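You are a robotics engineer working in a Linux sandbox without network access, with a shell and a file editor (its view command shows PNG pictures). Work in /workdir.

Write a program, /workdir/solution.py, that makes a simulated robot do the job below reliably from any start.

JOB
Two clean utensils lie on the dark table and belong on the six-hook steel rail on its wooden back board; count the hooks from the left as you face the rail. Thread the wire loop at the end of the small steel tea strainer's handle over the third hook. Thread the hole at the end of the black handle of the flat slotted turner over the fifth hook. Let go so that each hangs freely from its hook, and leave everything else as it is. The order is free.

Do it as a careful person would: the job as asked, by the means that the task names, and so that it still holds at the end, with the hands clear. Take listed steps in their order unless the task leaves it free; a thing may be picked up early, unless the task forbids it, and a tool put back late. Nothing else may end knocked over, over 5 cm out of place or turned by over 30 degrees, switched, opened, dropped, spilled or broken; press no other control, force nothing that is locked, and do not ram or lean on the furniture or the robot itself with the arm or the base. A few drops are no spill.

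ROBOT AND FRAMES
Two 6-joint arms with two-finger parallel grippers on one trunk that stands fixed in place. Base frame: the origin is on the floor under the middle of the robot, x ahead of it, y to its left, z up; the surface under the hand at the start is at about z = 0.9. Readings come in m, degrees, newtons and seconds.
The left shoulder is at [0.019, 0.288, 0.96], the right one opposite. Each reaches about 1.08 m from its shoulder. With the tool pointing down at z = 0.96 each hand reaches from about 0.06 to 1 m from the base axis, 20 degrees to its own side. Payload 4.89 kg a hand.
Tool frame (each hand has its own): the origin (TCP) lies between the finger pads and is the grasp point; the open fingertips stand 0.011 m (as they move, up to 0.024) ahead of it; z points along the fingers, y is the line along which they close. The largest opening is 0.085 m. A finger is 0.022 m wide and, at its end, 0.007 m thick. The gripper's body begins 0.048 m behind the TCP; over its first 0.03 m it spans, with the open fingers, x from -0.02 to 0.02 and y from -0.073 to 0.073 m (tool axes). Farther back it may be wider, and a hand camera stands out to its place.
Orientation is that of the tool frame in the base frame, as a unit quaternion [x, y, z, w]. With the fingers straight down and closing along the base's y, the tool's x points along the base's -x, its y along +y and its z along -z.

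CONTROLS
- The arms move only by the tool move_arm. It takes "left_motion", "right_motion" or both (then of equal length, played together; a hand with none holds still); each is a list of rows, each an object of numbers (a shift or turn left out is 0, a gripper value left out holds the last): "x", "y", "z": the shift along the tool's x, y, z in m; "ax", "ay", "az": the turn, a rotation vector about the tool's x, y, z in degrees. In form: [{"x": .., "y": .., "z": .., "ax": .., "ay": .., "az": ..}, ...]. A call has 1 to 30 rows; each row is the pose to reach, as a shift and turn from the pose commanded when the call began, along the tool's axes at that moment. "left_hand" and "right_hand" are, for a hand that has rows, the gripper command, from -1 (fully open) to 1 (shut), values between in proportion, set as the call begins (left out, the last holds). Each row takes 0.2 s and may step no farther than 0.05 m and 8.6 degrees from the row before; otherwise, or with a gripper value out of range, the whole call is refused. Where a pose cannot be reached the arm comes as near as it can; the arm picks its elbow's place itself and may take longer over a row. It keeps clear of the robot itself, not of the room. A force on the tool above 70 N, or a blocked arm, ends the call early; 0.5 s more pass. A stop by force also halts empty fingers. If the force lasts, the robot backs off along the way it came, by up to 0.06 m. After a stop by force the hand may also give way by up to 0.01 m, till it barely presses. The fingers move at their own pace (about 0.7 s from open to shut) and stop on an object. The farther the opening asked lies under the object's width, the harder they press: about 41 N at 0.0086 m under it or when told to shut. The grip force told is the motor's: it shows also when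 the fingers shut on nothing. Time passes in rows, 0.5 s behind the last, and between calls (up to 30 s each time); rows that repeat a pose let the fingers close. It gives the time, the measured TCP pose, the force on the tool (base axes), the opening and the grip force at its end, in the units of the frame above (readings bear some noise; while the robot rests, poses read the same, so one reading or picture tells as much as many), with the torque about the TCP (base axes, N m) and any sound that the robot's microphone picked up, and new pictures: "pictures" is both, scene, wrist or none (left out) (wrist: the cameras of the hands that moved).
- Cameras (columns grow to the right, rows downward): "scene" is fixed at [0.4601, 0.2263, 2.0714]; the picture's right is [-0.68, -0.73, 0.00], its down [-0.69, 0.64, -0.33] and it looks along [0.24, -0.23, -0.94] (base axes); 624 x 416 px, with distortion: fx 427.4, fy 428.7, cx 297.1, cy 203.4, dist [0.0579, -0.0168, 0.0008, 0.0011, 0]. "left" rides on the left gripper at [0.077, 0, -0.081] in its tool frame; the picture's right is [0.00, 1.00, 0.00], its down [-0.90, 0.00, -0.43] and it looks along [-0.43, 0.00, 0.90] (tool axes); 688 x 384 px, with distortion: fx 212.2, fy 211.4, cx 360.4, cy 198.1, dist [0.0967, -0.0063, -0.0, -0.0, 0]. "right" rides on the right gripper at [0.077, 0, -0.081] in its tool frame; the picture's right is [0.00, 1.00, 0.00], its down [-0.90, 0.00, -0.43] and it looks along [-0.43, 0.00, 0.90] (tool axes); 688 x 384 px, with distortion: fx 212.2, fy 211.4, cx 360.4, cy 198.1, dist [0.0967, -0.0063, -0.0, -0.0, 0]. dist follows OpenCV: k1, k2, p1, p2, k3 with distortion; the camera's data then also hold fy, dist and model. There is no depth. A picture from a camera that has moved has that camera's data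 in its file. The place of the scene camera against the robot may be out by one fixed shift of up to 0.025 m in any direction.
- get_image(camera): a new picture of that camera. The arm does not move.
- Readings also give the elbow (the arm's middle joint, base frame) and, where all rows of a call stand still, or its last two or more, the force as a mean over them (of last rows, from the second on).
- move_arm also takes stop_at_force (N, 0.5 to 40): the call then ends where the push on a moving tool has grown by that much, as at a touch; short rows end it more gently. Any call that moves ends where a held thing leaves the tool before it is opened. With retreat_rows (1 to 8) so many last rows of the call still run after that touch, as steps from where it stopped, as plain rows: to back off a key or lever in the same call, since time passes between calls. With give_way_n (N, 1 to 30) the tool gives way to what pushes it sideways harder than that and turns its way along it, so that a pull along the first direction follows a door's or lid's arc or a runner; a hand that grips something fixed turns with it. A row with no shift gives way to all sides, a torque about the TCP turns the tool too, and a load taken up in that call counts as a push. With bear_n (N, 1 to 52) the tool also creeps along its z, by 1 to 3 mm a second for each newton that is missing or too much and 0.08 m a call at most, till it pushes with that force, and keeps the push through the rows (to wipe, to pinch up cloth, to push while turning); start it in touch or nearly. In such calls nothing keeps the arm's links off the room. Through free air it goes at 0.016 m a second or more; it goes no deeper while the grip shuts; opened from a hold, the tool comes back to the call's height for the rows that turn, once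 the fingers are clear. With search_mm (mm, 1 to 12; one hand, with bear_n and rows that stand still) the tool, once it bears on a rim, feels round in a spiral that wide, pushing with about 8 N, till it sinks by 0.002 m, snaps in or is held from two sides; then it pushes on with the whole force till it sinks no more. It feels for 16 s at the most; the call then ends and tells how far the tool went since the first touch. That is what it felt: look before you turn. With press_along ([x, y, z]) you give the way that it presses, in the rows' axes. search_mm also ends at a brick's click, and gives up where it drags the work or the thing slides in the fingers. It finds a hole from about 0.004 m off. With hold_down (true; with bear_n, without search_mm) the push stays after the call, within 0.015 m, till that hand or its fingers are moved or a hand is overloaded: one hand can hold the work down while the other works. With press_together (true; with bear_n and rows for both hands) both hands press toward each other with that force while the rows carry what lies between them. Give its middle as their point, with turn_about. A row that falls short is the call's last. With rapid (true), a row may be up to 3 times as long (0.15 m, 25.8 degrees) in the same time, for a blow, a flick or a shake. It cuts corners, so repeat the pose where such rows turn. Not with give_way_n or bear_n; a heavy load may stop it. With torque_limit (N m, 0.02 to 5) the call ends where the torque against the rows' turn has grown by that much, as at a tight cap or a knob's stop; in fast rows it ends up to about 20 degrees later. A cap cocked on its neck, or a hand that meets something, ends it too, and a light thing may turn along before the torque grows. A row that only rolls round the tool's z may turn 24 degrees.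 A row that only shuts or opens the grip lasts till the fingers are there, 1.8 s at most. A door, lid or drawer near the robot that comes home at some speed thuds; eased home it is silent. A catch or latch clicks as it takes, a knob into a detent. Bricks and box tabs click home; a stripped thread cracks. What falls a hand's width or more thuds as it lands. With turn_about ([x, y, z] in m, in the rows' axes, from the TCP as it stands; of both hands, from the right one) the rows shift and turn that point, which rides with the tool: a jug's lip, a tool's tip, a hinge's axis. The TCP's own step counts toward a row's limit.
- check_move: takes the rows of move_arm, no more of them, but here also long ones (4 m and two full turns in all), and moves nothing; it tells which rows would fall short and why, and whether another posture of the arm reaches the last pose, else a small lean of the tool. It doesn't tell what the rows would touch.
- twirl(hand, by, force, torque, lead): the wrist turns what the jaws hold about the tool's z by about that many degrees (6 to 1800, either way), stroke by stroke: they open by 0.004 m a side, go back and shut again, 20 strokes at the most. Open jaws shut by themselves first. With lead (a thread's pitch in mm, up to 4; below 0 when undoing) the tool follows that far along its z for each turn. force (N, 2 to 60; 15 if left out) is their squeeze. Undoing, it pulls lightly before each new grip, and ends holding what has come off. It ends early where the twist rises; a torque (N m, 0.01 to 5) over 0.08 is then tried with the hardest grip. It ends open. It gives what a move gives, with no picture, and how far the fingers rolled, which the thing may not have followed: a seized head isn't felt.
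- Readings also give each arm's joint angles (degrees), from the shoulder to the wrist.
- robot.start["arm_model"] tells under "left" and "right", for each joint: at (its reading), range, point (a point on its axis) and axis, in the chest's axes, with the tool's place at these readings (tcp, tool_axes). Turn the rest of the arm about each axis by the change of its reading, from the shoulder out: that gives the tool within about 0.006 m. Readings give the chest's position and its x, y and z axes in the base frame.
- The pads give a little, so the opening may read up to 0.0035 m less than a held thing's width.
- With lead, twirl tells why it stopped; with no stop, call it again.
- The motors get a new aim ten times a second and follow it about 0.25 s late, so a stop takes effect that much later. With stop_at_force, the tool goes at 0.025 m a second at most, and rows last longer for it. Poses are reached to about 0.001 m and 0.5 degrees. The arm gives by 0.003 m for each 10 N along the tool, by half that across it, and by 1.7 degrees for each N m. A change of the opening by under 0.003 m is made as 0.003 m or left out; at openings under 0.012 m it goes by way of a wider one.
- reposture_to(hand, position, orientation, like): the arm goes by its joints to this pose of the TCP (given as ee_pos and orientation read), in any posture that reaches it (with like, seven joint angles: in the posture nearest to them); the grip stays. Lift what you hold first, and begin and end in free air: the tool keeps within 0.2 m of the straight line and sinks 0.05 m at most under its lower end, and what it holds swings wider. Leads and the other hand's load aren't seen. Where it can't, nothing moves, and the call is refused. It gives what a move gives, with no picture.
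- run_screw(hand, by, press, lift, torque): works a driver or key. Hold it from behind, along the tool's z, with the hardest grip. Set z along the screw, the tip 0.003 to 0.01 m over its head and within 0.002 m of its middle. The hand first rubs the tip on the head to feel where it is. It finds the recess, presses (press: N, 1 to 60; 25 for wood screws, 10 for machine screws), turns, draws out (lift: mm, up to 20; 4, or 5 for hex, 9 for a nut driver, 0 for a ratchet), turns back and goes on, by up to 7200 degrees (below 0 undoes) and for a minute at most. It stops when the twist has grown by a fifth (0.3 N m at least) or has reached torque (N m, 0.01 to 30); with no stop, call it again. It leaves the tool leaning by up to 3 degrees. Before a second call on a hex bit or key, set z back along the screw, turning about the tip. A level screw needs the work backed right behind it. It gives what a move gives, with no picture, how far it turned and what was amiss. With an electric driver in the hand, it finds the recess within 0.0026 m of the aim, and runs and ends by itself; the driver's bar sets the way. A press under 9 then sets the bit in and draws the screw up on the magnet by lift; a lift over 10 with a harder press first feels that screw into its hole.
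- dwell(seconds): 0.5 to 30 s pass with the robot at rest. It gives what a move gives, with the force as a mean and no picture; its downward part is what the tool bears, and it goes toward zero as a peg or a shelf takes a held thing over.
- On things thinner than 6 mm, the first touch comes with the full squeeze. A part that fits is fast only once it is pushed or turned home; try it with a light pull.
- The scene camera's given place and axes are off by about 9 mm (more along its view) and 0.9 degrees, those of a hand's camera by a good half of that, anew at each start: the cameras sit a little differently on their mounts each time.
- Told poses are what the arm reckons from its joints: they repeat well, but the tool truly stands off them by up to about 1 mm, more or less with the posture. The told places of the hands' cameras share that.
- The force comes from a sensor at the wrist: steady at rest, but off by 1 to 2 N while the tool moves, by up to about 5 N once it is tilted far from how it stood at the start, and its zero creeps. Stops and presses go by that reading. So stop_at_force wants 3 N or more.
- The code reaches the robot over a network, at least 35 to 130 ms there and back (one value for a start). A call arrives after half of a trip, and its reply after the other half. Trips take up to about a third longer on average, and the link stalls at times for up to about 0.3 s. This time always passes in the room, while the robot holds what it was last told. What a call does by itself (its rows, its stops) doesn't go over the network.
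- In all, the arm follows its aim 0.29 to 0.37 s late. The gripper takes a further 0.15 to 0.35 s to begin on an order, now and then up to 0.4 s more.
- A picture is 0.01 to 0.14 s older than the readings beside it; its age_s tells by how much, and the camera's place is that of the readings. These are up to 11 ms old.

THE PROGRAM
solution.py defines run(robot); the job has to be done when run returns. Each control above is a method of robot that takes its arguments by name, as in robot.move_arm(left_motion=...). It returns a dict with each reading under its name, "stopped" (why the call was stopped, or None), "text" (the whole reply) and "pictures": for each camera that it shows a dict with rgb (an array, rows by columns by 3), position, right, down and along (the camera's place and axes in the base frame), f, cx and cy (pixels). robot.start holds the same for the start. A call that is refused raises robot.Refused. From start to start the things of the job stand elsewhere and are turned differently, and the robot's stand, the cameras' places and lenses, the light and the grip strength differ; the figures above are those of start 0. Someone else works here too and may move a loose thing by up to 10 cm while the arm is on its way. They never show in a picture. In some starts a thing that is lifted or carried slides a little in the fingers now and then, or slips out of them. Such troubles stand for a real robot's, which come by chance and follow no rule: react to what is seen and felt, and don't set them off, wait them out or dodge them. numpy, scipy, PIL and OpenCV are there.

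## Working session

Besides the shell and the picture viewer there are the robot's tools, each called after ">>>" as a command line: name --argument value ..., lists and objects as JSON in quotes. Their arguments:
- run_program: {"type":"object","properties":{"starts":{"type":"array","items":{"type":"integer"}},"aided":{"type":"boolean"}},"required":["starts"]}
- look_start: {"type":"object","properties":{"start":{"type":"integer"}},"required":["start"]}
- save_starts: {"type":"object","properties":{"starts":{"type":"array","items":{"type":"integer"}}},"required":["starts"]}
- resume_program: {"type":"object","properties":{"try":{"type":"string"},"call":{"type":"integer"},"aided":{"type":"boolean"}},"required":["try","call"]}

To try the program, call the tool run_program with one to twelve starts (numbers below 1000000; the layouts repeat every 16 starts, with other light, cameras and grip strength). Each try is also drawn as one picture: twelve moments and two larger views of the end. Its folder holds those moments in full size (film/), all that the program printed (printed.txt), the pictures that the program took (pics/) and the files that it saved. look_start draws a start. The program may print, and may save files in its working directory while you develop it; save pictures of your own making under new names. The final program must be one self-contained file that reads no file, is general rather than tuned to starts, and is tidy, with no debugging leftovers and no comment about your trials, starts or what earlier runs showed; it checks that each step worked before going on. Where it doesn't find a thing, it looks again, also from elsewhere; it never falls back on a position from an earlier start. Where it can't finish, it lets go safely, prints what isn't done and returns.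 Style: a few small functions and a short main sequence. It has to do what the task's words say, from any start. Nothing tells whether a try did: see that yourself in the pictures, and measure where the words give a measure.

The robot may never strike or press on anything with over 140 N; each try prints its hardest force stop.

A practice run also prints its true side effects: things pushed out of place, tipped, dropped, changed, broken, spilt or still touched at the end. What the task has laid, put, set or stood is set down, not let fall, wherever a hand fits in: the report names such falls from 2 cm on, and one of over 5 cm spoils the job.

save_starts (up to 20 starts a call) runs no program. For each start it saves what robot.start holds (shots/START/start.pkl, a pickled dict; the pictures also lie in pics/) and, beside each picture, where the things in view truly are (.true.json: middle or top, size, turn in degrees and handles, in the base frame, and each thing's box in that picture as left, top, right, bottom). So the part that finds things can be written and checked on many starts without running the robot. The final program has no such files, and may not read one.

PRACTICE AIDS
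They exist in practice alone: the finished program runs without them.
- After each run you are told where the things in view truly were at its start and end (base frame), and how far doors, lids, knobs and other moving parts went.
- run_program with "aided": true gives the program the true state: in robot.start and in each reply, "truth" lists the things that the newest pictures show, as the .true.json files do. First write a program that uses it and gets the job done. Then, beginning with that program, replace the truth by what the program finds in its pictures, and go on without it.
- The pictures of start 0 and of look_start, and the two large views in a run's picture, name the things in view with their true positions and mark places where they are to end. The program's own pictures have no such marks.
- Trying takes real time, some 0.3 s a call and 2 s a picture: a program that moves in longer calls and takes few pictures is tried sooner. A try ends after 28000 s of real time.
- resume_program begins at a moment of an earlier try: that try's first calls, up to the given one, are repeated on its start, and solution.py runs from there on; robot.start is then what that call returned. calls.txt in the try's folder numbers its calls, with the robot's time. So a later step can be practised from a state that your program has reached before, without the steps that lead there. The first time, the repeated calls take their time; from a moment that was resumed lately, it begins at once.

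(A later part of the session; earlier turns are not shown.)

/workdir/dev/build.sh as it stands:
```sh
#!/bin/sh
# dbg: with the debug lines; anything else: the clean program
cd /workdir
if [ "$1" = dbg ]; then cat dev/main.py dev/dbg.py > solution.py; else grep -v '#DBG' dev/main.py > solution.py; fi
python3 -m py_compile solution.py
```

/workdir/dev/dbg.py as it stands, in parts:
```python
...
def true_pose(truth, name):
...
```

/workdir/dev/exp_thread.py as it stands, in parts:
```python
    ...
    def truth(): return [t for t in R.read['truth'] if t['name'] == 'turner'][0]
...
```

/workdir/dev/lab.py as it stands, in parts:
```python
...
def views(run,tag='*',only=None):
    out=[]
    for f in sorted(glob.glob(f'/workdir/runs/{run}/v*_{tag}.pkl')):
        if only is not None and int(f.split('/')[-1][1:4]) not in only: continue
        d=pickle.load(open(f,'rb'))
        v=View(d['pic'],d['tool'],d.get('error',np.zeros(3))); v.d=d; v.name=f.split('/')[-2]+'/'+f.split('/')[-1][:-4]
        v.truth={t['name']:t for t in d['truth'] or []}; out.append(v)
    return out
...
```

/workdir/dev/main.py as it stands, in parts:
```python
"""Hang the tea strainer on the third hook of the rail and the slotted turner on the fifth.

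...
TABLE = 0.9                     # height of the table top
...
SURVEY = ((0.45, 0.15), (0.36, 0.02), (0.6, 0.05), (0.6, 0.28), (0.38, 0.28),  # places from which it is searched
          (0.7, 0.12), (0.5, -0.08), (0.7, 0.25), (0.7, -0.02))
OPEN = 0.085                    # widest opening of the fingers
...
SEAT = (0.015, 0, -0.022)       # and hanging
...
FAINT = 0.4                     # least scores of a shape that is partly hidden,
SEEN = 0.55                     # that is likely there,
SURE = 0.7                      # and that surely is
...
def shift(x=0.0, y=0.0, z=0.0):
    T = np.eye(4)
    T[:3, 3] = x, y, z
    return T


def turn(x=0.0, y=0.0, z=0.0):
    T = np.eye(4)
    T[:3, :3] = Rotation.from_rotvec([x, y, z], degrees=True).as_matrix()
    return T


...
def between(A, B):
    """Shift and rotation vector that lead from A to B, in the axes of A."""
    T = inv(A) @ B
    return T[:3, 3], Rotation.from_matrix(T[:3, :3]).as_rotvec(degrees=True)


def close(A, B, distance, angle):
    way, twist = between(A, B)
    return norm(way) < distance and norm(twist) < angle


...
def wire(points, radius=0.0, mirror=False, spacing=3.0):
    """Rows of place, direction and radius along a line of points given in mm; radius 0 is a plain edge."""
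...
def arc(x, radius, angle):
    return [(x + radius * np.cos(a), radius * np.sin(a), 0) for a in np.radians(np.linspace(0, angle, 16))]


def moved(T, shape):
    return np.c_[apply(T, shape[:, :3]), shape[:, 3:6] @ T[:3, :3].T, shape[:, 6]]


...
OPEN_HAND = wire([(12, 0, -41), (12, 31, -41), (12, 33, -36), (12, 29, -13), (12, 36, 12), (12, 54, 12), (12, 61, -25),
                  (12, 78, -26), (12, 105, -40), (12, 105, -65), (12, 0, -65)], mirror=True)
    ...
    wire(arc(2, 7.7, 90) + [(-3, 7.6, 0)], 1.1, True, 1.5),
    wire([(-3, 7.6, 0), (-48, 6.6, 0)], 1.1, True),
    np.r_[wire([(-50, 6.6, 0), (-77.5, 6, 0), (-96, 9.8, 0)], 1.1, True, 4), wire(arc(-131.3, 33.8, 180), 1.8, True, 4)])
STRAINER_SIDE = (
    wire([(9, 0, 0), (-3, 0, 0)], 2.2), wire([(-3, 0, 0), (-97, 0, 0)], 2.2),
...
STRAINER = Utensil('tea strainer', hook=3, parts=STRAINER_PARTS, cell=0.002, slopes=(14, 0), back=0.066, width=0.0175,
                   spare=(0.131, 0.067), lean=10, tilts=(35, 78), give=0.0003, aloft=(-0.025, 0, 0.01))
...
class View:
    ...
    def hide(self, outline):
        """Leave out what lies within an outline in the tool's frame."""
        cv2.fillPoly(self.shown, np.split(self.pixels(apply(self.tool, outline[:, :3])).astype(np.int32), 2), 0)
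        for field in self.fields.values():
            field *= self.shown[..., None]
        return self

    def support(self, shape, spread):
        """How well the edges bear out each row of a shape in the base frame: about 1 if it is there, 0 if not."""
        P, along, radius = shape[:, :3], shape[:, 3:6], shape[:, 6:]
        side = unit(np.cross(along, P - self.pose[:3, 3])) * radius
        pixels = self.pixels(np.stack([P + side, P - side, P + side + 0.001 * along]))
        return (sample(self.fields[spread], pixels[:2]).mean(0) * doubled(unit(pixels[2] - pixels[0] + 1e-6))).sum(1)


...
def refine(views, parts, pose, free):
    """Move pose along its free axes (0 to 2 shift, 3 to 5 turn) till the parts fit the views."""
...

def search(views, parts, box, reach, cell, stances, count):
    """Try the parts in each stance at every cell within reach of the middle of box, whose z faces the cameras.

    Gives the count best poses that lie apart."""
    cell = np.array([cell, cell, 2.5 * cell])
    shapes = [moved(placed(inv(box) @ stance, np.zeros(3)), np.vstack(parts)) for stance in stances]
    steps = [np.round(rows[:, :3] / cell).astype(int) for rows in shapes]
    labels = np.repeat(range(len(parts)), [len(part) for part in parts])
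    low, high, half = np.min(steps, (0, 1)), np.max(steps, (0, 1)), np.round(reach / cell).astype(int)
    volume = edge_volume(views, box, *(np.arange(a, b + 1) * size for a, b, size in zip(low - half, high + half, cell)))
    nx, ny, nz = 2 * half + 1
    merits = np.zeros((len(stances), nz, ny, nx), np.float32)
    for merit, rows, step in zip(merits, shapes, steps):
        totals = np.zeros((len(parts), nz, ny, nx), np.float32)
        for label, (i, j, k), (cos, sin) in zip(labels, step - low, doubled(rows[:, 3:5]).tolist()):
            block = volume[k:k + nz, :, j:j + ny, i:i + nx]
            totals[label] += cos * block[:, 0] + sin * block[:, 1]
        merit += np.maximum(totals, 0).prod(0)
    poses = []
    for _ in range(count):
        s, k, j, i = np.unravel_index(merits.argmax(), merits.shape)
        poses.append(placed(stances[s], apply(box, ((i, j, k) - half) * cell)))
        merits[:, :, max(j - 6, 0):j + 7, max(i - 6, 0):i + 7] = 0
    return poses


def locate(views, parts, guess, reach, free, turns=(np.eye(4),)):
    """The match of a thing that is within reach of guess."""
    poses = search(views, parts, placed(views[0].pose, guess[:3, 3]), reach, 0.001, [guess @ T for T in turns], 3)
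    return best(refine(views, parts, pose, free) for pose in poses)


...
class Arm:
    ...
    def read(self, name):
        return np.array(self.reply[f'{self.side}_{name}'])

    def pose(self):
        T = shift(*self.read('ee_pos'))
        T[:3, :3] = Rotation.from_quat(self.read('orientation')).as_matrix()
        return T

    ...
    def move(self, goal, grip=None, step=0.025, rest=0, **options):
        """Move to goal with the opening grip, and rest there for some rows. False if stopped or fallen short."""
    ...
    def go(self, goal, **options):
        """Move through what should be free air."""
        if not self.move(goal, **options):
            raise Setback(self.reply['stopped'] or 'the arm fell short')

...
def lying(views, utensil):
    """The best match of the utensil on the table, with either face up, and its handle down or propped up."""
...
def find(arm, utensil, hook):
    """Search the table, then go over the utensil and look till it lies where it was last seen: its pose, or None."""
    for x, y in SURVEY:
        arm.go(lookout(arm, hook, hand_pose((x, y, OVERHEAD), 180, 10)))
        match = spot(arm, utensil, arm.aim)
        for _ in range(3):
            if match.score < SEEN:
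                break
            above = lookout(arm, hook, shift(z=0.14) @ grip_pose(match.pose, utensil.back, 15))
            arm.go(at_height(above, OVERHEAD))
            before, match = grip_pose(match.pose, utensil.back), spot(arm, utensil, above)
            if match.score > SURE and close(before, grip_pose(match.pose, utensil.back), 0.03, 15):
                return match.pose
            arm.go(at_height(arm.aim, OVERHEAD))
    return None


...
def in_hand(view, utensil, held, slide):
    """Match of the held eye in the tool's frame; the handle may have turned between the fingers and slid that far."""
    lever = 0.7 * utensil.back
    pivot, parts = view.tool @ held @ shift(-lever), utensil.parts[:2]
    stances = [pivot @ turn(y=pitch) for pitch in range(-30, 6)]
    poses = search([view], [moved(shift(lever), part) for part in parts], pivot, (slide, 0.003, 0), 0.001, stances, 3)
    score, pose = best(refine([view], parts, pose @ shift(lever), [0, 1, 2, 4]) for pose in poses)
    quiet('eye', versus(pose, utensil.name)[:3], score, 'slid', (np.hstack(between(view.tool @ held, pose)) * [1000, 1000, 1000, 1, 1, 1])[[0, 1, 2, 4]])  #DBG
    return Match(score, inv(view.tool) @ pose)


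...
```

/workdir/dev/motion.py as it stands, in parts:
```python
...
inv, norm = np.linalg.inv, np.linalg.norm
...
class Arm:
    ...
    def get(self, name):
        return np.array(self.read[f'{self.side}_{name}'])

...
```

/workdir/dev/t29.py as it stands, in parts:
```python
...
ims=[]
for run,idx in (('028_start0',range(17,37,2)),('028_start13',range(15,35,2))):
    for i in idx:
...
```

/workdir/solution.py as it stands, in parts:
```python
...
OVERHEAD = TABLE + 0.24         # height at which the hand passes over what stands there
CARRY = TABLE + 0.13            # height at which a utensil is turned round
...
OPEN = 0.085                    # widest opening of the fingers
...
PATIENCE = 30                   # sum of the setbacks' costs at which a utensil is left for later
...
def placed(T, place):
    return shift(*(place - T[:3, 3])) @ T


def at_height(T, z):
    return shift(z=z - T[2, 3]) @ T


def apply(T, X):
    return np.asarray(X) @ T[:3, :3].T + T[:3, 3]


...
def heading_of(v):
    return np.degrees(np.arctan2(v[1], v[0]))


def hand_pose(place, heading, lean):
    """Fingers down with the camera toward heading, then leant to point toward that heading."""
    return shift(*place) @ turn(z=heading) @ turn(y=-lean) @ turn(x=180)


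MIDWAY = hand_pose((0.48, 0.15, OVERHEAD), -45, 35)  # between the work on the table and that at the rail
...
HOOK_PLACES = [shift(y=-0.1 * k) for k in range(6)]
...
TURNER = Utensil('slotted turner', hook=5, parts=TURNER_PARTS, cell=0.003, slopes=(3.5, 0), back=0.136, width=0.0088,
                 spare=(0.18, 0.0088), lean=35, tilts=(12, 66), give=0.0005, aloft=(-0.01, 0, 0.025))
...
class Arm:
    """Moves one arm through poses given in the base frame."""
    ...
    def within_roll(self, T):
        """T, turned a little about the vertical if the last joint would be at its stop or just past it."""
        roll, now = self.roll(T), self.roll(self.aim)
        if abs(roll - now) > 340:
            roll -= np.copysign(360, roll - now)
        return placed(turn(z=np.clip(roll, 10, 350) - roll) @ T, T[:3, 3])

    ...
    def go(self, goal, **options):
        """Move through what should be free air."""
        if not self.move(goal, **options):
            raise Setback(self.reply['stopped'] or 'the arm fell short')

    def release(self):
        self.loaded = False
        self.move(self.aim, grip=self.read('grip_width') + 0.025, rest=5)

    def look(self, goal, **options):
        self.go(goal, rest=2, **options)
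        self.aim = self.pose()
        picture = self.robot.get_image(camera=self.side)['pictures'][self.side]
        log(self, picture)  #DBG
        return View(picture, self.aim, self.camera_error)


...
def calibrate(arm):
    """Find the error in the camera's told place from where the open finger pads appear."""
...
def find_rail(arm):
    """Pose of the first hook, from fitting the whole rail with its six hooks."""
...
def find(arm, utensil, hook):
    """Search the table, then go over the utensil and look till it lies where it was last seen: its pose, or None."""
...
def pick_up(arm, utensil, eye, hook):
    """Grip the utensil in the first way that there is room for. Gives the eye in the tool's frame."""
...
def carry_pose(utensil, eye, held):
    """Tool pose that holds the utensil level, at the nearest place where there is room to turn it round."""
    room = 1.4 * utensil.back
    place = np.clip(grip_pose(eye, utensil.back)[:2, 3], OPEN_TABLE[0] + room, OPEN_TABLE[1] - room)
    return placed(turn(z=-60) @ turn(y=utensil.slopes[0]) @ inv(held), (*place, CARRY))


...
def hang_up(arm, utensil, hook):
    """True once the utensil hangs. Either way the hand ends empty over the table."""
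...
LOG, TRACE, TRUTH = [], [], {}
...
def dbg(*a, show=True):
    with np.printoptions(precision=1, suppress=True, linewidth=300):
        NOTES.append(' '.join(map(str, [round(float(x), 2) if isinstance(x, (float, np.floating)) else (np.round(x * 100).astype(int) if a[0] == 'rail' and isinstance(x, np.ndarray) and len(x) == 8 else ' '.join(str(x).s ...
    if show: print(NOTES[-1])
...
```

View /workdir/view/a.png

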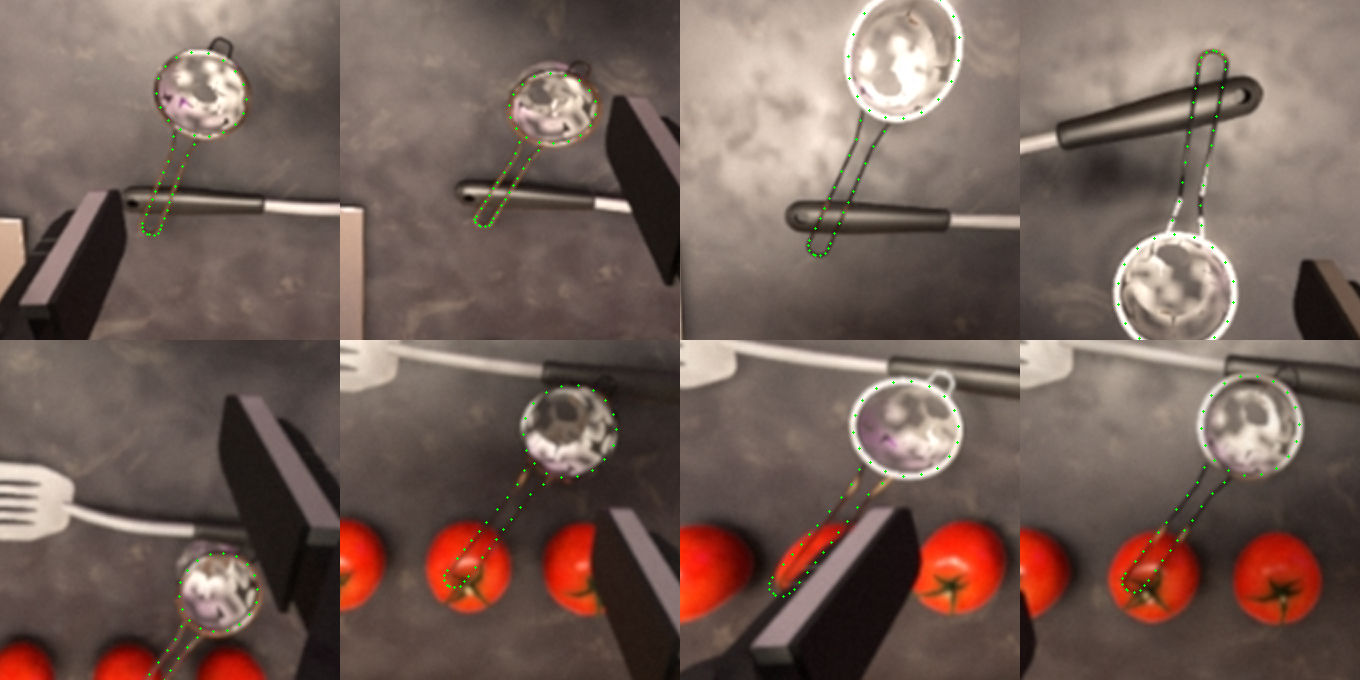

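```bash
cd /workdir/dev; cat > t30.py <<'E'
from lab import *
U=STRAINER
import inspect
src=open('main.py').read(); s=src[src.index('def search('):src.index('def locate(')]
exec(s.replace('def search(','def search2(').replace('stances, count)','stances, count, r)').replace('j - 6','j - r').replace('i - 6','i - r').replace('j + 7','j + r + 1').replace('i + 7','i + r + 1'))
P=U.parts
neck=P[2][P[2][:,0]>-0.0965]; rim=P[2][P[2][:,0]<=-0.0965]
opts={'two':[np.vstack(P[:2]),P[2]],'three':list(P),'rim':[np.vstack([P[0],P[1],neck]),rim],'loop':[P[0],np.vstack([P[1],neck]),rim]}
for run,idx,h in (('028_start0',(19,21,23,25,33),0),('028_start13',(19,29,31,33),0.05)):
    for i in idx:
        vs=[v.hide(OPEN_HAND) for v in views(run,only=[i,i+1])]
        G=true_pose(vs[0].truth,'tea strainer')
        out=[]
        for name,parts in opts.items():
          for r in (6,15):
            box, rise = shift(0.55, 0.12, TABLE + 0.005 + h), np.degrees(h / (2 * U.back))
            st=[turn(z=yaw) @ turn(y=14 - rise) for yaw in range(0, 360, 3)]
            ps=search2(vs,[p[::2] for p in parts],box,(0.4,0.45,0),U.cell,st,30,r)
            ok=[k for k,p in enumerate(ps) if close(G,p,0.02,15)]
            out.append(f'{name}{r}:{ok[0] if ok else "-"}')
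        print(run,i,*out)
E
time python3 t30.py
```

```text
028_start0 19 two6:- two15:19 three6:- three15:- rim6:18 rim15:13 loop6:3 loop15:2
028_start0 21 two6:8 two15:- three6:- three15:- rim6:0 rim15:0 loop6:1 loop15:1
028_start0 23 two6:0 two15:0 three6:2 three15:2 rim6:0 rim15:0 loop6:0 loop15:0
028_start0 25 two6:10 two15:- three6:- three15:- rim6:2 rim15:1 loop6:12 loop15:-
028_start0 33 two6:9 two15:- three6:- three15:- rim6:2 rim15:1 loop6:6 loop15:-
028_start13 19 two6:- two15:- three6:- three15:- rim6:- rim15:- loop6:- loop15:-
028_start13 29 two6:2 two15:1 three6:8 three15:6 rim6:0 rim15:0 loop6:1 loop15:1
028_start13 31 two6:3 two15:- three6:8 three15:- rim6:0 rim15:0 loop6:2 loop15:20
028_start13 33 two6:2 two15:- three6:10 three15:24 rim6:0 rim15:0 loop6:3 loop15:19
real	2m37.351s
user	2m34.267s
sys	0m3.420s
```

```bash
cd /workdir/dev; cp main.py main_v028.py; python3 - <<'E'
s=open('main.py').read()
old=s[s.index("    wire([(-3, 7.6, 0), (-48, 6.6, 0)], 1.1, True),"):s.index("STRAINER_SIDE = (")]
new="""    wire([(-3, 7.6, 0), (-77.5, 6, 0), (-96, 9.8, 0)], 1.1, True),
    wire(arc(-131.3, 33.8, 180), 1.8, True, 4))
"""
s=s.replace(old,new)
s=s.replace("""    pivot, parts = view.tool @ held @ shift(-lever), utensil.parts[:2]
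""","""    pivot = view.tool @ held @ shift(-lever)
    parts = [part[part[:, 0] > 0.018 - utensil.back] for part in utensil.parts[:2]]
""")
s=s.replace('''        """Move through what should be free air."""
        if not self.move(goal, **options):
''','''        """Move through what should be free air; at the edge of its reach the arm may end a little short."""
        self.move(goal, **options)
        if self.reply['stopped'] or not close(self.aim, goal, 0.1, 15):
''')
s=s.replace('''        for _ in range(3):
            if match.score < SEEN:
                break
''','''        for least in (SURE, SURE, SEEN):
            if match.score < FAINT:
                break
''').replace("if match.score > SURE and close(before","if match.score > least and close(before")
s=s.replace("(0.7, 0.25), (0.7, -0.02))","(0.7, 0.25), (0.66, 0))")
open('main.py','w').write(s)
E
diff main_v028.py main.py; nproc; ls ../runs | sed 's/_start.*//' | uniq -c | tr '\n' ' '; cat t24.py; ls ../runs/02[2-8]*/v*_spot.pkl | wc -l
```

```text
25c25
<           (0.7, 0.12), (0.5, -0.08), (0.7, 0.25), (0.7, -0.02))
---
>           (0.7, 0.12), (0.5, -0.08), (0.7, 0.25), (0.66, 0))
134,135c134,135
<     wire([(-3, 7.6, 0), (-48, 6.6, 0)], 1.1, True),
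<     np.r_[wire([(-50, 6.6, 0), (-77.5, 6, 0), (-96, 9.8, 0)], 1.1, True, 4), wire(arc(-131.3, 33.8, 180), 1.8, True, 4)])
---
>     wire([(-3, 7.6, 0), (-77.5, 6, 0), (-96, 9.8, 0)], 1.1, True),
>     wire(arc(-131.3, 33.8, 180), 1.8, True, 4))
376,377c376,378
<         """Move through what should be free air."""
<         if not self.move(goal, **options):
---
>         """Move through what should be free air; at the edge of its reach the arm may end a little short."""
>         self.move(goal, **options)
>         if self.reply['stopped'] or not close(self.aim, goal, 0.1, 15):
458,459c459,460
<         for _ in range(3):
<             if match.score < SEEN:
---
>         for least in (SURE, SURE, SEEN):
>             if match.score < FAINT:
464c465
<             if match.score > SURE and close(before, grip_pose(match.pose, utensil.back), 0.03, 15):
---
>             if match.score > least and close(before, grip_pose(match.pose, utensil.back), 0.03, 15):
583c584,585
<     pivot, parts = view.tool @ held @ shift(-lever), utensil.parts[:2]
---
>     pivot = view.tool @ held @ shift(-lever)
>     parts = [part[part[:, 0] > 0.018 - utensil.back] for part in utensil.parts[:2]]
2
      1 003       1 004       1 005       1 006       1 007       1 008       1 009       1 010       1 011       1 012       1 013       1 014       1 015       1 016       1 017       1 018       1 019       4 020       6 021       8 022       6 023       1 024       1 025      10 026       6 027       5 028 from lab import *
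import json
def pic(run,n):
    d=json.load(open(f'/workdir/runs/{run}/pics/{n:03d}_left.json')); d={k:(np.array(v) if isinstance(v,list) else v) for k,v in d.items()}
    d['rgb']=cv2.imread(f'/workdir/runs/{run}/pics/{n:03d}_left.png')[...,::-1].copy()
    C=np.eye(4); C[:3,:3]=Rotation.from_matrix(np.c_[d['right'],d['down'],d['along']]).as_matrix(); C[:3,3]=d['position']
    return d,C
def load(run,ns):
    d0,C0=pic(run,4); M=inv(hand_pose((0.45,0.15,1.4),180,-30))@C0
    v=View(d0,C0@inv(M),np.zeros(3)); e=between(v.tool,locate([v],PADS,v.tool,0.02,[0,1,2]).pose)[0]
    return [View(d,C@inv(M),e) for d,C in (pic(run,n) for n in ns)]
if __name__=='__main__':
    V=load('026_start104',(150,157)); held=shift(z=0.012)@TURNER.held(37.5); ims=[]
    for v,sl in zip(V,(0.03,0.012)):
        m=in_hand(v,TURNER,held,sl); print(NOTES[-1]); held=m.pose
        ims.append(draw(v,np.vstack(TURNER_PARTS[:2])[::2],v.tool@held,3,(240,0,480,300)))
    sheet('/workdir/view/a.png',ims,2)
1596
```

```bash
cd /workdir/dev; cat > t31.py <<'E'
from lab import *
from multiprocessing import Pool
cv2.setNumThreads(1)
U=STRAINER
def job(run):
    fs=sorted(glob.glob(f'/workdir/runs/{run}/v*_spot.pkl'))
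    ids=[int(f.split('/')[-1][1:4]) for f in fs]
    out=[]
    for pair in (ids[0:2],ids[2:4]):
        vs=[v.hide(OPEN_HAND) for v in views(run,only=pair)]
        t=time.time(); m=lying(vs,U)
        G=true_pose(vs[0].truth,'tea strainer') if 'tea strainer' in vs[0].truth else None
        e=np.hstack(between(G,m.pose))*[1000,1000,1000,1,1,1] if G is not None else m.pose[:3,3]*1000
        out.append(f'{np.round(e).astype(int)} {m.score:.2f} {time.time()-t:.0f}s')
    return run+' '+' | '.join(' '.join(o.split()) for o in out)
if __name__=='__main__':
    runs=[r.split('/')[-1] for r in sorted(glob.glob('/workdir/runs/02[123]_*')) if glob.glob(r+'/v*_spot.pkl')]
    with Pool(2) as p:
        for l in p.imap(job,runs): print(l,flush=True)
E
OMP_NUM_THREADS=1 python3 t31.py; grep -l hangs t*.py
```

```text
021_start1 [ 2 11 28 -2 -10 4] 0.39 24s | [ -1 0 3 176 1 1] 0.87 5s
021_start12 [ 0 -1 2 4 0 1] 0.93 5s | [1 2 0 2 1 1] 1.02 5s
021_start2 [ 2 1 0 1 -1 0] 0.80 5s | [-1 1 -1 0 1 0] 1.07 5s
021_start6 [ 0 0 3 -4 -2 0] 0.75 5s | [ 0 0 -3 1 2 0] 0.98 5s
022_start1 [-1 0 3 -2 -1 1] 0.46 23s | [-1 -2 -2 -2 2 0] 0.87 5s
022_start10 [ -1 -2 4 -178 2 -2] 0.98 5s | [ 0 0 -1 1 1 0] 0.97 5s
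022_start11 [ 0 -4 0 -2 0 0] 0.99 5s | [ -1 -1 -2 179 0 -2] 1.02 5s
022_start12 [ 0 -1 2 -176 -2 0] 0.92 5s | [ 1 2 2 -177 -2 0] 1.02 5s
022_start6 [ 0 -1 1 -3 0 -1] 0.78 5s | [ 0 0 -1 1 1 0] 1.00 5s
022_start7 [ 1 -1 3 -178 -1 -1] 0.91 5s | [ 0 2 -1 1 1 1] 1.00 5s
022_start8 [-1 1 -1 1 2 0] 1.01 5s | [ -1 0 -1 180 0 -1] 0.96 5s
022_start9 [-415 122 -44 28 174 -21] 0.39 23s | [-6 -4 -1 4 1 0] 0.55 23s
023_start1 [-1 0 3 -1 -1 1] 0.46 24s | [-1 -1 0 -2 1 0] 0.86 5s
023_start10 [-1 -2 4 1 0 -1] 0.97 5s | [ 0 0 -2 1 1 0] 0.98 5s
023_start11 [ 1 -3 3 178 0 0] 0.99 5s | [-1 -1 -2 -1 1 0] 1.02 5s
023_start13 [ -3 4 2 178 2 0] 0.88 5s | [-1 3 -1 2 1 0] 0.98 5s
023_start15 [0 1 1 0 1 1] 0.91 5s | [1 0 0 0 1 0] 1.02 5s
023_start7 [ 1 -1 3 -176 -1 -2] 0.91 5s | [ 0 2 -1 1 1 1] 1.01 5s
```

```bash
cd /workdir/dev; cat > t32.py <<'E'
from lab import *
U=STRAINER
turns = [turn(x=twist) @ turn(z=sway) for twist in (-40, -20, 0, 20, 40, 180) for sway in (-4, -2, 0, 2, 4)]
runs=[r.split('/')[-1] for r in sorted(glob.glob('/workdir/runs/02[1238]_*')) if glob.glob(r+'/v*_hangs.pkl')]
ims=[]
for run in runs:
    v=views(run,'hangs')[0].hide(OPEN_HAND)
    T={}
    for w in views(run,'find_rail'): T.update(w.truth)
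    hook=true_pose(T,'third')
    if hook is None: continue
    up=hook @ shift(*SEAT) @ turn(y=-88)
    m=locate([v],U.parts[1:],up,0.01,[0,1,3,4,5],turns)
    sc=[np.mean(v.support(moved(m.pose,p),0.6)) for p in U.parts[1:]]
    m2=locate([v],U.parts[1:],shift(*-0.1*hook[:3,1])@up,0.01,[0,1,3,4,5],turns)
    print(run,np.round(np.array(sc)*100),'empty hook',round(m2.score,2), v.truth.get('tea strainer',{}).get('centre'))
for run in ('028_start0','028_start13','028_start97','028_start100'):
    for v in views(run,'grasp'):
        G=true_pose(v.truth,'tea strainer')
        m=refine([v],[np.vstack(U.parts[:2])],G,[0,1,2,5]); m2=refine([v],[np.vstack(U.parts[:2])],G@shift(0.03),[0,1,2,5]); m3=refine([v],[np.vstack(U.parts[:2])],G@shift(-0.03),[0,1,2,5])
        print(v.name,round(m.score,2),'slid+30',round(m2.score,2),between(G,m2.pose)[0]*1000,'slid-30',round(m3.score,2),between(G,m3.pose)[0]*1000)
E
python3 t32.py
```

```text
021_start1 [98. 96.] empty hook 0.01 [0.799, 0.159, 1.274]
021_start2 [116. 107.] empty hook 0.02 [0.874, 0.128, 1.274]
021_start6 [87. 98.] empty hook 0.02 [0.856, 0.142, 1.274]
022_start1 [3. 3.] empty hook 0.01 [0.294, -0.087, 0.924]
022_start10 [3. 8.] empty hook 0.01 [0.426, -0.098, 0.924]
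022_start11 [4. 5.] empty hook 0.01 [0.39, -0.009, 0.924]
022_start12 [2. 6.] empty hook 0.0 [0.387, 0.264, 0.924]
022_start6 [7. 4.] empty hook 0.01 [0.473, 0.079, 0.924]
022_start7 [4. 3.] empty hook -0.0 [0.444, 0.114, 0.924]
022_start8 [6. 5.] empty hook 0.01 [0.411, 0.165, 0.924]
022_start9 [4. 3.] empty hook 0.01 [0.584, -0.039, 0.924]
023_start1 [ 98. 103.] empty hook 0.02 [0.801, 0.154, 1.274]
023_start10 [106. 107.] empty hook -0.0 [0.866, 0.093, 1.273]
023_start11 [103. 101.] empty hook 0.0 [0.873, 0.072, 1.274]
023_start13 [ 98. 104.] empty hook 0.01 [0.834, 0.101, 1.274]
023_start15 [107. 110.] empty hook 0.0 [0.872, 0.054, 1.274]
023_start7 [116. 108.] empty hook 0.02 [0.86, 0.036, 1.274]
028_start100 [ 93. 105.] empty hook 0.03 [0.823, 0.147, 1.273]
028_start102 [4. 6.] empty hook 0.02 [0.478, 0.079, 0.924]
028_start97 [108. 109.] empty hook 0.02 [0.805, 0.153, 1.273]
028_start0/v009_grasp 0.88 slid+30 0.88 [  8.9  -1.  -23.6] slid-30 0.97 [0.4 0.2 0. ]
028_start0/v010_grasp 0.97 slid+30 0.48 [29.9 -0.2 -9.5] slid-30 0.97 [ 0.1  0.4 -0.7]
028_start0/v015_grasp 1.02 slid+30 1.02 [ 1.2 -0.1 -3.5] slid-30 1.02 [ 1.2 -0.2 -3.4]
028_start0/v016_grasp 1.03 slid+30 0.45 [26.5  1.   7.6] slid-30 1.03 [-0.2  0.3 -0.4]
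028_start13/v009_grasp 1.02 slid+30 0.68 [15.7  1.8  6.4] slid-30 1.02 [-0.2  2.1 -2.5]
028_start13/v010_grasp 1.02 slid+30 0.59 [20.3  1.3  4.5] slid-30 1.02 [-0.6  1.5 -1.3]
028_start97/v009_grasp 1.03 slid+30 1.03 [-0.8  0.6 -1.8] slid-30 1.03 [-0.9  0.6 -1.5]
028_start97/v010_grasp 1.06 slid+30 0.5 [ 27.2   1.5 -11.1] slid-30 1.06 [-0.8  0.4 -1.5]
028_start97/v028_grasp 0.86 slid+30 0.86 [-2.2 -0.8 -1.2] slid-30 0.53 [-30.5  -0.8  -7.8]
028_start97/v029_grasp 0.9 slid+30 0.89 [-1.2 -0.9 -1. ] slid-30 0.89 [-1.3 -0.9 -1.2]
028_start97/v034_grasp 0.79 slid+30 0.79 [  4.9  -4.  -20.3] slid-30 0.85 [  1.2  -2.  -12. ]
028_start97/v041_grasp 1.02 slid+30 1.02 [-1.6 -0.2 -1.4] slid-30 1.02 [-1.8 -0.2 -0.9]
028_start97/v042_grasp 1.04 slid+30 1.04 [-1.  -0.5 -2. ] slid-30 1.04 [-1.  -0.5 -1.7]
028_start100/v009_grasp 0.96 slid+30 0.64 [13.4  0.4  5.2] slid-30 0.96 [-1.4  0.4 -0.9]
028_start100/v010_grasp 0.77 slid+30 0.45 [28.4  0.3  6.5] slid-30 0.77 [-1.9  0.2 -1.3]
028_start100/v019_grasp 0.89 slid+30 0.89 [-3.1 -0.7 -1.3] slid-30 0.89 [-3.7 -0.7 -2.1]
028_start100/v020_grasp 0.78 slid+30 0.78 [-3.1 -0.6 -0.3] slid-30 0.74 [-8.3  0.2 -5.1]
028_start100/v032_grasp 1.1 slid+30 1.1 [-0.1 -0.4 -2.4] slid-30 1.1 [-0.2 -0.5 -2.3]
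028_start100/v033_grasp 1.07 slid+30 1.07 [-0.2 -0.5 -2.2] slid-30 1.07 [-0.6 -0.5 -1.3]
```

```bash
cd /workdir/dev; cat > stage.py <<'E'


_job = _run
def _run(robot):
    arm = Arm(robot, 'left')
    Arm(robot, 'right').move(hand_pose((0.48, -0.43, 1.35), 180, 0))
    calibrate(arm); rail = find_rail(arm); h3 = rail @ HOOK_PLACES[2]
    y = TRUTH['third utensil rail hook']['top'][1]
    case = min({0.129: 'A', 0.147: 'G', 0.141: 'C', 0.253: 'D', 0.154: 'H', 0.101: 'I'}.items(), key=lambda k: abs(k[0] - y))[1]
    U = TURNER if case in 'BFH' else STRAINER
    if case == 'C':
        t = find(arm, TURNER, h3); place, heading = apply(t, [-0.03, -0.04, 0]), heading_of(t[:3, 0]) + 55
    else:
        x, y, heading = dict(A=(-0.10, 0.04, -24), B=(-0.16, -0.11, 5), D=(-0.03, -0.05, -90), E=(-0.10, 0.0, -10), F=(-0.15, -0.2, -10), G=(-0.25,0,0), H=(-0.3,0,0), I=(-0.15, 0.03, -35))[case]
        place, heading = apply(h3, [x, y, 0]), heading + heading_of(h3[:3, 0])
    for _ in range(3):
        try:
            eye = find(arm, U, h3); held = pick_up(arm, U._replace(lean=40) if case == 'G' else U._replace(lean=50) if case == 'H' else U, eye, h3); level = carry_pose(U, eye, held)
            arm.go(at_height(arm.aim, CARRY), step=0.01); arm.go(arm.within_roll(placed(arm.aim, level[:3, 3])), step=0.015); arm.go(level)
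            if case in 'GH':
                flip(arm, U, held, level); dbg('staged', case, arm.reply['time']); break
            over = arm.within_roll(placed(turn(z=heading) @ turn(x=25 if case == 'D' else 0) @ turn(y=-4) @ inv(held), (*place[:2], CARRY - 0.03)))
            arm.go(at_height(placed(arm.aim, over[:3, 3]), CARRY), step=0.015); arm.go(over, step=0.015)
            arm.move(at_height(over, TABLE + 0.03), step=0.002, stop_at_force=3)
            arm.loaded = False; arm.move(arm.aim, grip=0.028, rest=5); arm.go(arm.aim @ shift(z=-0.12), step=0.005); arm.go(placed(arm.aim, (0.6, 0.15, OVERHEAD)))
            dbg('staged', case, arm.reply['time']); break
        except Setback as why:
            dbg('stage', why); arm.release(); arm.go(at_height(arm.aim, OVERHEAD))
    arm.look(arm.aim); dbg(TRUTH['turner' if U is TURNER else 'tea strainer'])
    global PATIENCE; PATIENCE = 18
    dbg(hang_up(arm, U, rail @ HOOK_PLACES[U.hook - 1]))
def flip(arm, U, held, level):
    z = TABLE + U.back + 0.025
    for tilt, h in ((20, 0.15), (70, 0.1), (119, 0.1)): arm.go(placed(turn(z=180) @ turn(y=tilt) @ inv(held), (0.58, 0.25, z + h)))
    arm.move(at_height(arm.aim, z), step=0.003, stop_at_force=3)
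    arm.loaded = False; arm.move(arm.aim, grip=OPEN, rest=5); arm.move(arm.aim @ shift(z=-0.1), step=0.01); arm.move(shift(z=0.2) @ arm.aim, step=0.01); arm.go(MIDWAY)
E
./build.sh dbg; cat stage.py >> ../solution.py; python3 -m py_compile ../solution.py && echo ok
```

```text
ok
```

>>> run_program --starts '[0,97,13,100,102]' --aided true

```text
start 0: the program ran to its end; ended at 444 s after 192 calls; force stops 0; side effects: none; picture: runs/029_start0/film.png
truly, at the start (base frame, m): tea strainer middle [0.435, 0.083, 0.924], turned 61.0 degrees; third utensil rail hook top [0.874, 0.129, 1.365], turned -92.0 degrees; turner middle [0.569, 0.161, 0.91], turned 88.0 degrees; fifth utensil rail hook top [0.866, -0.071, 1.365], turned -92.0 degrees
truly, at the end (base frame, m): tea strainer middle [0.869, 0.13, 1.273], turned -12.0 degrees; third utensil rail hook top [0.874, 0.129, 1.365], turned -92.0 degrees; turner middle [0.566, 0.16, 0.91], turned 88.0 degrees; fifth utensil rail hook top [0.866, -0.071, 1.365], turned -92.0 degrees; oil bottle cap middle [0.395, -0.442, 1.063], turned -91.0 degrees; dressing mixer head middle [0.678, -0.614, 1.22], slid to 0.0 (shut 0.0, open 0.128); vinegar bottle cap middle [0.399, -0.332, 1.043], turned -85.0 degrees; tomato middle [0.776, 0.129, 0.926]; dressing mixer spindle middle [0.663, -0.613, 1.085], turned to 0.0 degrees (shut 0.0, open 360.0); tomato middle [0.782, 0.223, 0.926]; bread roll middle [0.682, 0.387, 0.923]; tomato middle [0.773, 0.03, 0.926]; oil bottle middle [0.395, -0.442, 0.984], turned -91.0 degrees; dressing jar lid middle [0.394, -0.202, 0.984], turned -101.0 degrees; vinaigrette pump knob middle [0.828, -0.37, 1.157], slid to -0.0 (shut 0.0, open 0.04); vinegar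 bottle middle [0.399, -0.332, 0.974], turned -85.0 degrees
truly, parts that move: dressing mixer head slides from 0 (shut) to 128 (open) mm: 0 at the start, 0 to 0 on the way, 0 at the end; dressing mixer spindle turns from 0 (shut) to 360 (open) degrees: 0 at the start, 0 to 0 on the way, 0 at the end; vinaigrette pump knob slides from 0 (shut) to 40 (open) mm: -0 at the start, -0 to -0 on the way, -0 at the end; topping jar clasp turns from 0 (shut) to 100 (open) degrees: 0 at the start, 0 to 0 on the way, 0 at the end; topping jar clasp turns from 0 (shut) to 100 (open) degrees: 0 at the start, 0 to 0 on the way, 0 at the end; topping jar clasp turns from 0 (shut) to 100 (open) degrees: 0 at the start, 0 to 0 on the way, 0 at the end; topping jar lid turns from 0 (shut) to 125 (open) degrees: -0 at the start, -0 to -0 on the way, -0 at the end; topping jar clasp turns from 0 (shut) to 100 (open) degrees: 0 at the start, 0 to 0 on the way, 0 at the end
stage it has been moved
stage it has been moved
staged A 146.5
{'name': 'tea strainer', 'centre': [0.765, 0.178, 0.925], 'size': [0.184, 0.065, 0.047], 'yaw': 159.0, 'tilt': 3, 'foot_top_z': [0.897, 0.952], 'handles': [[0.803, 0.164, 0.916]]}
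Setback with the tea strainer: it has to be gripped anew.
threaded 24 steps, entry maxF [2.7 1. 2.9]; maxF [2.7 1. 2.9] give [-0.2 0. 0.1] pull [-5. -0.2 -1.2]
True

start 97: the program ran to its end; ended at 352 s after 162 calls; force stops 0; side effects: none; picture: runs/029_start97/film.png
truly, at the start (base frame, m): tea strainer middle [0.294, -0.087, 0.924], turned -148.0 degrees; third utensil rail hook top [0.81, 0.154, 1.365], turned -87.0 degrees; turner middle [0.374, 0.282, 0.91], turned -45.0 degrees; fifth utensil rail hook top [0.821, -0.046, 1.365], turned -87.0 degrees; topping jar clasp middle [0.771, -0.18, 1.621], turned to 0.0 degrees (shut 0.0, open 100.0)
truly, at the end (base frame, m): tea strainer middle [0.294, -0.087, 0.924], turned -148.0 degrees; third utensil rail hook top [0.81, 0.154, 1.365], turned -87.0 degrees; turner middle [0.818, -0.045, 1.206], turned 173.0 degrees; fifth utensil rail hook top [0.821, -0.046, 1.365], turned -87.0 degrees; oil bottle cap middle [0.387, -0.46, 1.063], turned -85.0 degrees; dressing mixer head middle [0.686, -0.604, 1.22], slid to 0.0 (shut 0.0, open 0.128); tomato middle [0.713, 0.146, 0.926]; tomato middle [0.709, 0.24, 0.926]; vinegar bottle cap middle [0.381, -0.35, 1.043], turned -79.0 degrees; tomato middle [0.719, 0.046, 0.926]; bread roll middle [0.595, 0.392, 0.923]; slotted spoon middle [0.805, 0.254, 1.207], turned 176.0 degrees; vinaigrette pump knob middle [0.812, -0.347, 1.157], slid to -0.0 (shut 0.0, open 0.04); oil bottle middle [0.387, -0.46, 0.984], turned -85.0 degrees; whisk middle [0.801, 0.347, 1.222], turned 95.0 degrees; bread roll middle [0.721, 0.399, 0.923]
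truly, parts that move: topping jar clasp turns from 0 (shut) to 100 (open) degrees: 0 at the start, 0 to 0 on the way, 0 at the end; dressing mixer head slides from 0 (shut) to 128 (open) mm: 0 at the start, 0 to 0 on the way, 0 at the end; dressing mixer spindle turns from 0 (shut) to 360 (open) degrees: 0 at the start, 0 to 0 on the way, 0 at the end; vinaigrette pump knob slides from 0 (shut) to 40 (open) mm: -0 at the start, -0 to -0 on the way, -0 at the end; topping jar clasp turns from 0 (shut) to 100 (open) degrees: 0 at the start, 0 to 0 on the way, 0 at the end; topping jar clasp turns from 0 (shut) to 100 (open) degrees: 0 at the start, 0 to 0 on the way, 0 at the end; topping jar lid turns from 0 (shut) to 125 (open) degrees: -0 at the start, -0 to -0 on the way, -0 at the end; topping jar lid turns from 0 (shut) to 125 (open) degrees: -0 at the start, -0 to -0 on the way, -0 at the end
staged H 105.5
{'name': 'turner', 'centre': [0.511, 0.248, 0.91], 'size': [0.327, 0.077, 0.019], 'yaw': 180.0, 'tilt': 179, 'foot_top_z': [0.897, 0.923], 'handles': [[0.616, 0.248, 0.908]]}
Setback with the slotted turner: its eye does not show.
threaded 24 steps, entry maxF [0.4 0.5 0.8]; maxF [1. 0.8 1.3] give [ 0.2 0. -0.1] pull [-0.8 0.2 -0.9]
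True

start 13: the program ran to its end; ended at 303 s after 162 calls; force stops 0; side effects: none; picture: runs/029_start13/film.png
truly, at the start (base frame, m): tea strainer middle [0.45, 0.115, 0.924], turned -91.0 degrees; third utensil rail hook top [0.841, 0.101, 1.365], turned -92.0 degrees; turner middle [0.587, 0.11, 0.91], turned -101.0 degrees; fifth utensil rail hook top [0.836, -0.099, 1.365], turned -92.0 degrees; topping jar clasp middle [0.78, -0.056, 1.621], turned to 0.0 degrees (shut 0.0, open 100.0)
truly, at the end (base frame, m): tea strainer middle [0.834, 0.101, 1.274], turned -9.0 degrees; third utensil rail hook top [0.841, 0.101, 1.365], turned -92.0 degrees; turner middle [0.587, 0.11, 0.91], turned -101.0 degrees; fifth utensil rail hook top [0.836, -0.099, 1.365], turned -92.0 degrees; dressing mixer head middle [0.654, -0.644, 1.22], slid to 0.0 (shut 0.0, open 0.128); oil bottle cap middle [0.368, -0.476, 1.063], turned -90.0 degrees; vinegar bottle cap middle [0.371, -0.366, 1.043], turned -84.0 degrees; bread roll middle [0.647, 0.357, 0.923]; tomato middle [0.744, 0.101, 0.926]; tomato middle [0.746, 0.195, 0.926]; tomato middle [0.741, 0.001, 0.926]; slotted spoon middle [0.845, 0.201, 1.207], turned 171.0 degrees; vinaigrette pump knob middle [0.801, -0.398, 1.157], slid to -0.0 (shut 0.0, open 0.04); dressing mixer spindle middle [0.638, -0.644, 1.085], turned to 0.0 degrees (shut 0.0, open 360.0); chia rusk middle [0.816, -0.4, 1.549], turned 134.0 degrees; topping jar clasp middle [0.771, -0.398, 1.621], turned to 0.0 degrees (shut 0.0, open 100.0)
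truly, parts that move: topping jar clasp turns from 0 (shut) to 100 (open) degrees: 0 at the start, 0 to 0 on the way, 0 at the end; dressing mixer head slides from 0 (shut) to 128 (open) mm: 0 at the start, 0 to 0 on the way, 0 at the end; dressing mixer spindle turns from 0 (shut) to 360 (open) degrees: 0 at the start, 0 to 0 on the way, 0 at the end; vinaigrette pump knob slides from 0 (shut) to 40 (open) mm: -0 at the start, -0 to -0 on the way, -0 at the end; topping jar clasp turns from 0 (shut) to 100 (open) degrees: 0 at the start, 0 to 0 on the way, 0 at the end; topping jar clasp turns from 0 (shut) to 100 (open) degrees: 0 at the start, 0 to 0 on the way, 0 at the end; topping jar lid turns from 0 (shut) to 125 (open) degrees: -0 at the start, -0 to -0 on the way, -0 at the end; topping jar clasp turns from 0 (shut) to 100 (open) degrees: 0 at the start, 0 to 0 on the way, 0 at the end
stage it slipped out of the fingers
stage it slipped out of the fingers
stage it has been moved
{'name': 'tea strainer', 'centre': [0.392, 0.178, 0.924], 'size': [0.184, 0.065, 0.047], 'yaw': -91.0, 'tilt': 0, 'foot_top_z': [0.9, 0.947], 'handles': [[0.394, 0.218, 0.914]]}
not threaded 3 steps, entry maxF [1. 0.9 3.4]; maxF [1. 0.9 3.4] give [-0.3 -0. 0.4]
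threaded 24 steps, entry maxF [0.4 0.6 0.2]; maxF [1.1 0.6 1.2] give [ 0.1 0. -0.1] pull [-3.7 -0.4 -1.7]
True

start 100: the program ran to its end; ended at 349 s after 146 calls; force stops 0; side effects: none; picture: runs/029_start100/film.png
truly, at the start (base frame, m): tea strainer middle [0.304, 0.219, 0.924], turned 89.0 degrees; third utensil rail hook top [0.829, 0.147, 1.365], turned -86.0 degrees; turner middle [0.534, 0.094, 0.91], turned 74.0 degrees; fifth utensil rail hook top [0.841, -0.053, 1.365], turned -86.0 degrees; vinegar bottle cap middle [0.405, -0.361, 1.043], turned -79.0 degrees; oil bottle cap middle [0.412, -0.471, 1.063], turned -85.0 degrees; dressing jar lid middle [0.386, -0.232, 0.984], turned -95.0 degrees; vinegar bottle middle [0.405, -0.361, 0.974], turned -79.0 degrees; dressing jar middle [0.386, -0.232, 0.944], turned -95.0 degrees; vinaigrette pump knob middle [0.835, -0.354, 1.157], slid to -0.0 (shut 0.0, open 0.04); oil bottle middle [0.412, -0.471, 0.984], turned -85.0 degrees; beet dressing pump knob middle [0.823, -0.164, 1.157], slid to -0.0 (shut 0.0, open 0.04); dressing mixer head middle [0.712, -0.612, 1.22], slid to 0.0 (shut 0.0, open 0.128); vinaigrette pump middle [0.735, -0.36, 1.003], turned -86.0 degrees; beet dressing pump middle [0.723, -0.17, 1.003], turned -86.0 degrees; dressing mixer spindle middle [0.696, -0.613, 1.085], turned to 0.0 degrees (shut 0.0, open 360.0)
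truly, at the end (base frame, m): tea strainer middle [0.822, 0.146, 1.274], turned 6.0 degrees; third utensil rail hook top [0.829, 0.147, 1.365], turned -86.0 degrees; turner middle [0.533, 0.091, 0.91], turned 74.0 degrees; fifth utensil rail hook top [0.841, -0.053, 1.365], turned -86.0 degrees; oil bottle cap middle [0.412, -0.471, 1.063], turned -85.0 degrees; vinegar bottle cap middle [0.405, -0.361, 1.043], turned -79.0 degrees; dressing mixer head middle [0.712, -0.612, 1.22], slid to 0.0 (shut 0.0, open 0.128); tomato middle [0.731, 0.138, 0.926]; tomato middle [0.725, 0.232, 0.926]; bread roll middle [0.611, 0.384, 0.923]; tomato middle [0.738, 0.038, 0.926]; slotted spoon middle [0.823, 0.247, 1.207], turned 176.0 degrees; dressing mixer spindle middle [0.696, -0.613, 1.085], turned to 0.0 degrees (shut 0.0, open 360.0); oil bottle middle [0.412, -0.471, 0.984], turned -85.0 degrees; vinegar bottle middle [0.405, -0.361, 0.974], turned -79.0 degrees; whisk middle [0.817, 0.34, 1.222], turned 96.0 degrees
truly, parts that move: vinaigrette pump knob slides from 0 (shut) to 40 (open) mm: -0 at the start, -0 to -0 on the way, -0 at the end; beet dressing pump knob slides from 0 (shut) to 40 (open) mm: -0 at the start, -0 to -0 on the way, -0 at the end; dressing mixer head slides from 0 (shut) to 128 (open) mm: 0 at the start, 0 to 0 on the way, 0 at the end; dressing mixer spindle turns from 0 (shut) to 360 (open) degrees: 0 at the start, 0 to 0 on the way, 0 at the end; topping jar clasp turns from 0 (shut) to 100 (open) degrees: 0 at the start, 0 to 0 on the way, 0 at the end; topping jar clasp turns from 0 (shut) to 100 (open) degrees: 0 at the start, 0 to 0 on the way, 0 at the end; topping jar clasp turns from 0 (shut) to 100 (open) degrees: 0 at the start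, 0 to 0 on the way, 0 at the end; topping jar lid turns from 0 (shut) to 125 (open) degrees: -0 at the start, -0 to -0 on the way, -0 at the end
staged G 101.4
{'name': 'tea strainer', 'centre': [0.486, 0.174, 1.106], 'size': [0.184, 0.065, 0.047], 'yaw': 151.0, 'tilt': 54, 'foot_top_z': [1.013, 1.199], 'handles': [[0.506, 0.168, 1.07]]}
not threaded 3 steps, entry maxF [0.2 1.1 3.6]; maxF [0.2 1.1 3.6] give [0. 0. 0.]
threaded 24 steps, entry maxF [0.3 1.1 0.9]; maxF [0.6 1.1 0.9] give [-0. -0. -0.] pull [-3.4 0.4 -1.4]
True

start 102: the program ran to its end; ended at 416 s after 167 calls; force stops 0; side effects: none; picture: runs/029_start102/film.png
truly, at the start (base frame, m): tea strainer middle [0.473, 0.079, 0.924], turned -117.0 degrees; third utensil rail hook top [0.864, 0.141, 1.365], turned -90.0 degrees; turner middle [0.634, 0.097, 0.91], turned 85.0 degrees; fifth utensil rail hook top [0.865, -0.059, 1.365], turned -90.0 degrees
truly, at the end (base frame, m): tea strainer middle [0.859, 0.141, 1.273], turned 3.0 degrees; third utensil rail hook top [0.864, 0.141, 1.365], turned -90.0 degrees; turner middle [0.635, 0.096, 0.91], turned 85.0 degrees; fifth utensil rail hook top [0.865, -0.059, 1.365], turned -90.0 degrees; oil bottle cap middle [0.409, -0.449, 1.063], turned -88.0 degrees; dressing mixer head middle [0.699, -0.609, 1.22], slid to 0.0 (shut 0.0, open 0.128); vinegar bottle cap middle [0.409, -0.339, 1.043], turned -82.0 degrees; tomato middle [0.767, 0.139, 0.926]; tomato middle [0.766, 0.233, 0.926]; bread roll middle [0.662, 0.391, 0.923]; tomato middle [0.767, 0.039, 0.926]; dressing mixer spindle middle [0.684, -0.609, 1.085], turned to 0.0 degrees (shut 0.0, open 360.0); oil bottle middle [0.409, -0.449, 0.984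], turned -88.0 degrees; dressing jar lid middle [0.399, -0.209, 0.984], turned -99.0 degrees; slotted spoon middle [0.865, 0.241, 1.207], turned 173.0 degrees; vinegar bottle middle [0.409, -0.339, 0.974], turned -82.0 degrees
truly, parts that move: dressing mixer head slides from 0 (shut) to 128 (open) mm: 0 at the start, 0 to 0 on the way, 0 at the end; dressing mixer spindle turns from 0 (shut) to 360 (open) degrees: 0 at the start, 0 to 0 on the way, 0 at the end; vinaigrette pump knob slides from 0 (shut) to 40 (open) mm: -0 at the start, -0 to -0 on the way, -0 at the end; topping jar clasp turns from 0 (shut) to 100 (open) degrees: 0 at the start, 0 to 0 on the way, 0 at the end; topping jar clasp turns from 0 (shut) to 100 (open) degrees: 0 at the start, 0 to 0 on the way, 0 at the end; topping jar clasp turns from 0 (shut) to 100 (open) degrees: 0 at the start, 0 to 0 on the way, 0 at the end; topping jar clasp turns from 0 (shut) to 100 (open) degrees: 0 at the start, 0 to 0 on the way, 0 at the end; topping jar clasp turns from 0 (shut) to 100 (open) degrees: 0 at the start, 0 to 0 on the way, 0 at the end
staged C 160.6
{'name': 'tea strainer', 'centre': [0.576, -0.02, 0.926], 'size': [0.184, 0.065, 0.047], 'yaw': 140.0, 'tilt': 4, 'foot_top_z': [0.896, 0.956], 'handles': [[0.607, -0.046, 0.919]]}
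not threaded 3 steps, entry maxF [1.8 1.2 5.3]; maxF [1.8 1.2 5.3] give [-0.2 0. 0.4]
threaded 24 steps, entry maxF [1. 0.4 0.9]; maxF [1.1 0.8 1.3] give [ 0. 0. -0.] pull [-4.1 -0.3 -1.2]
True
```

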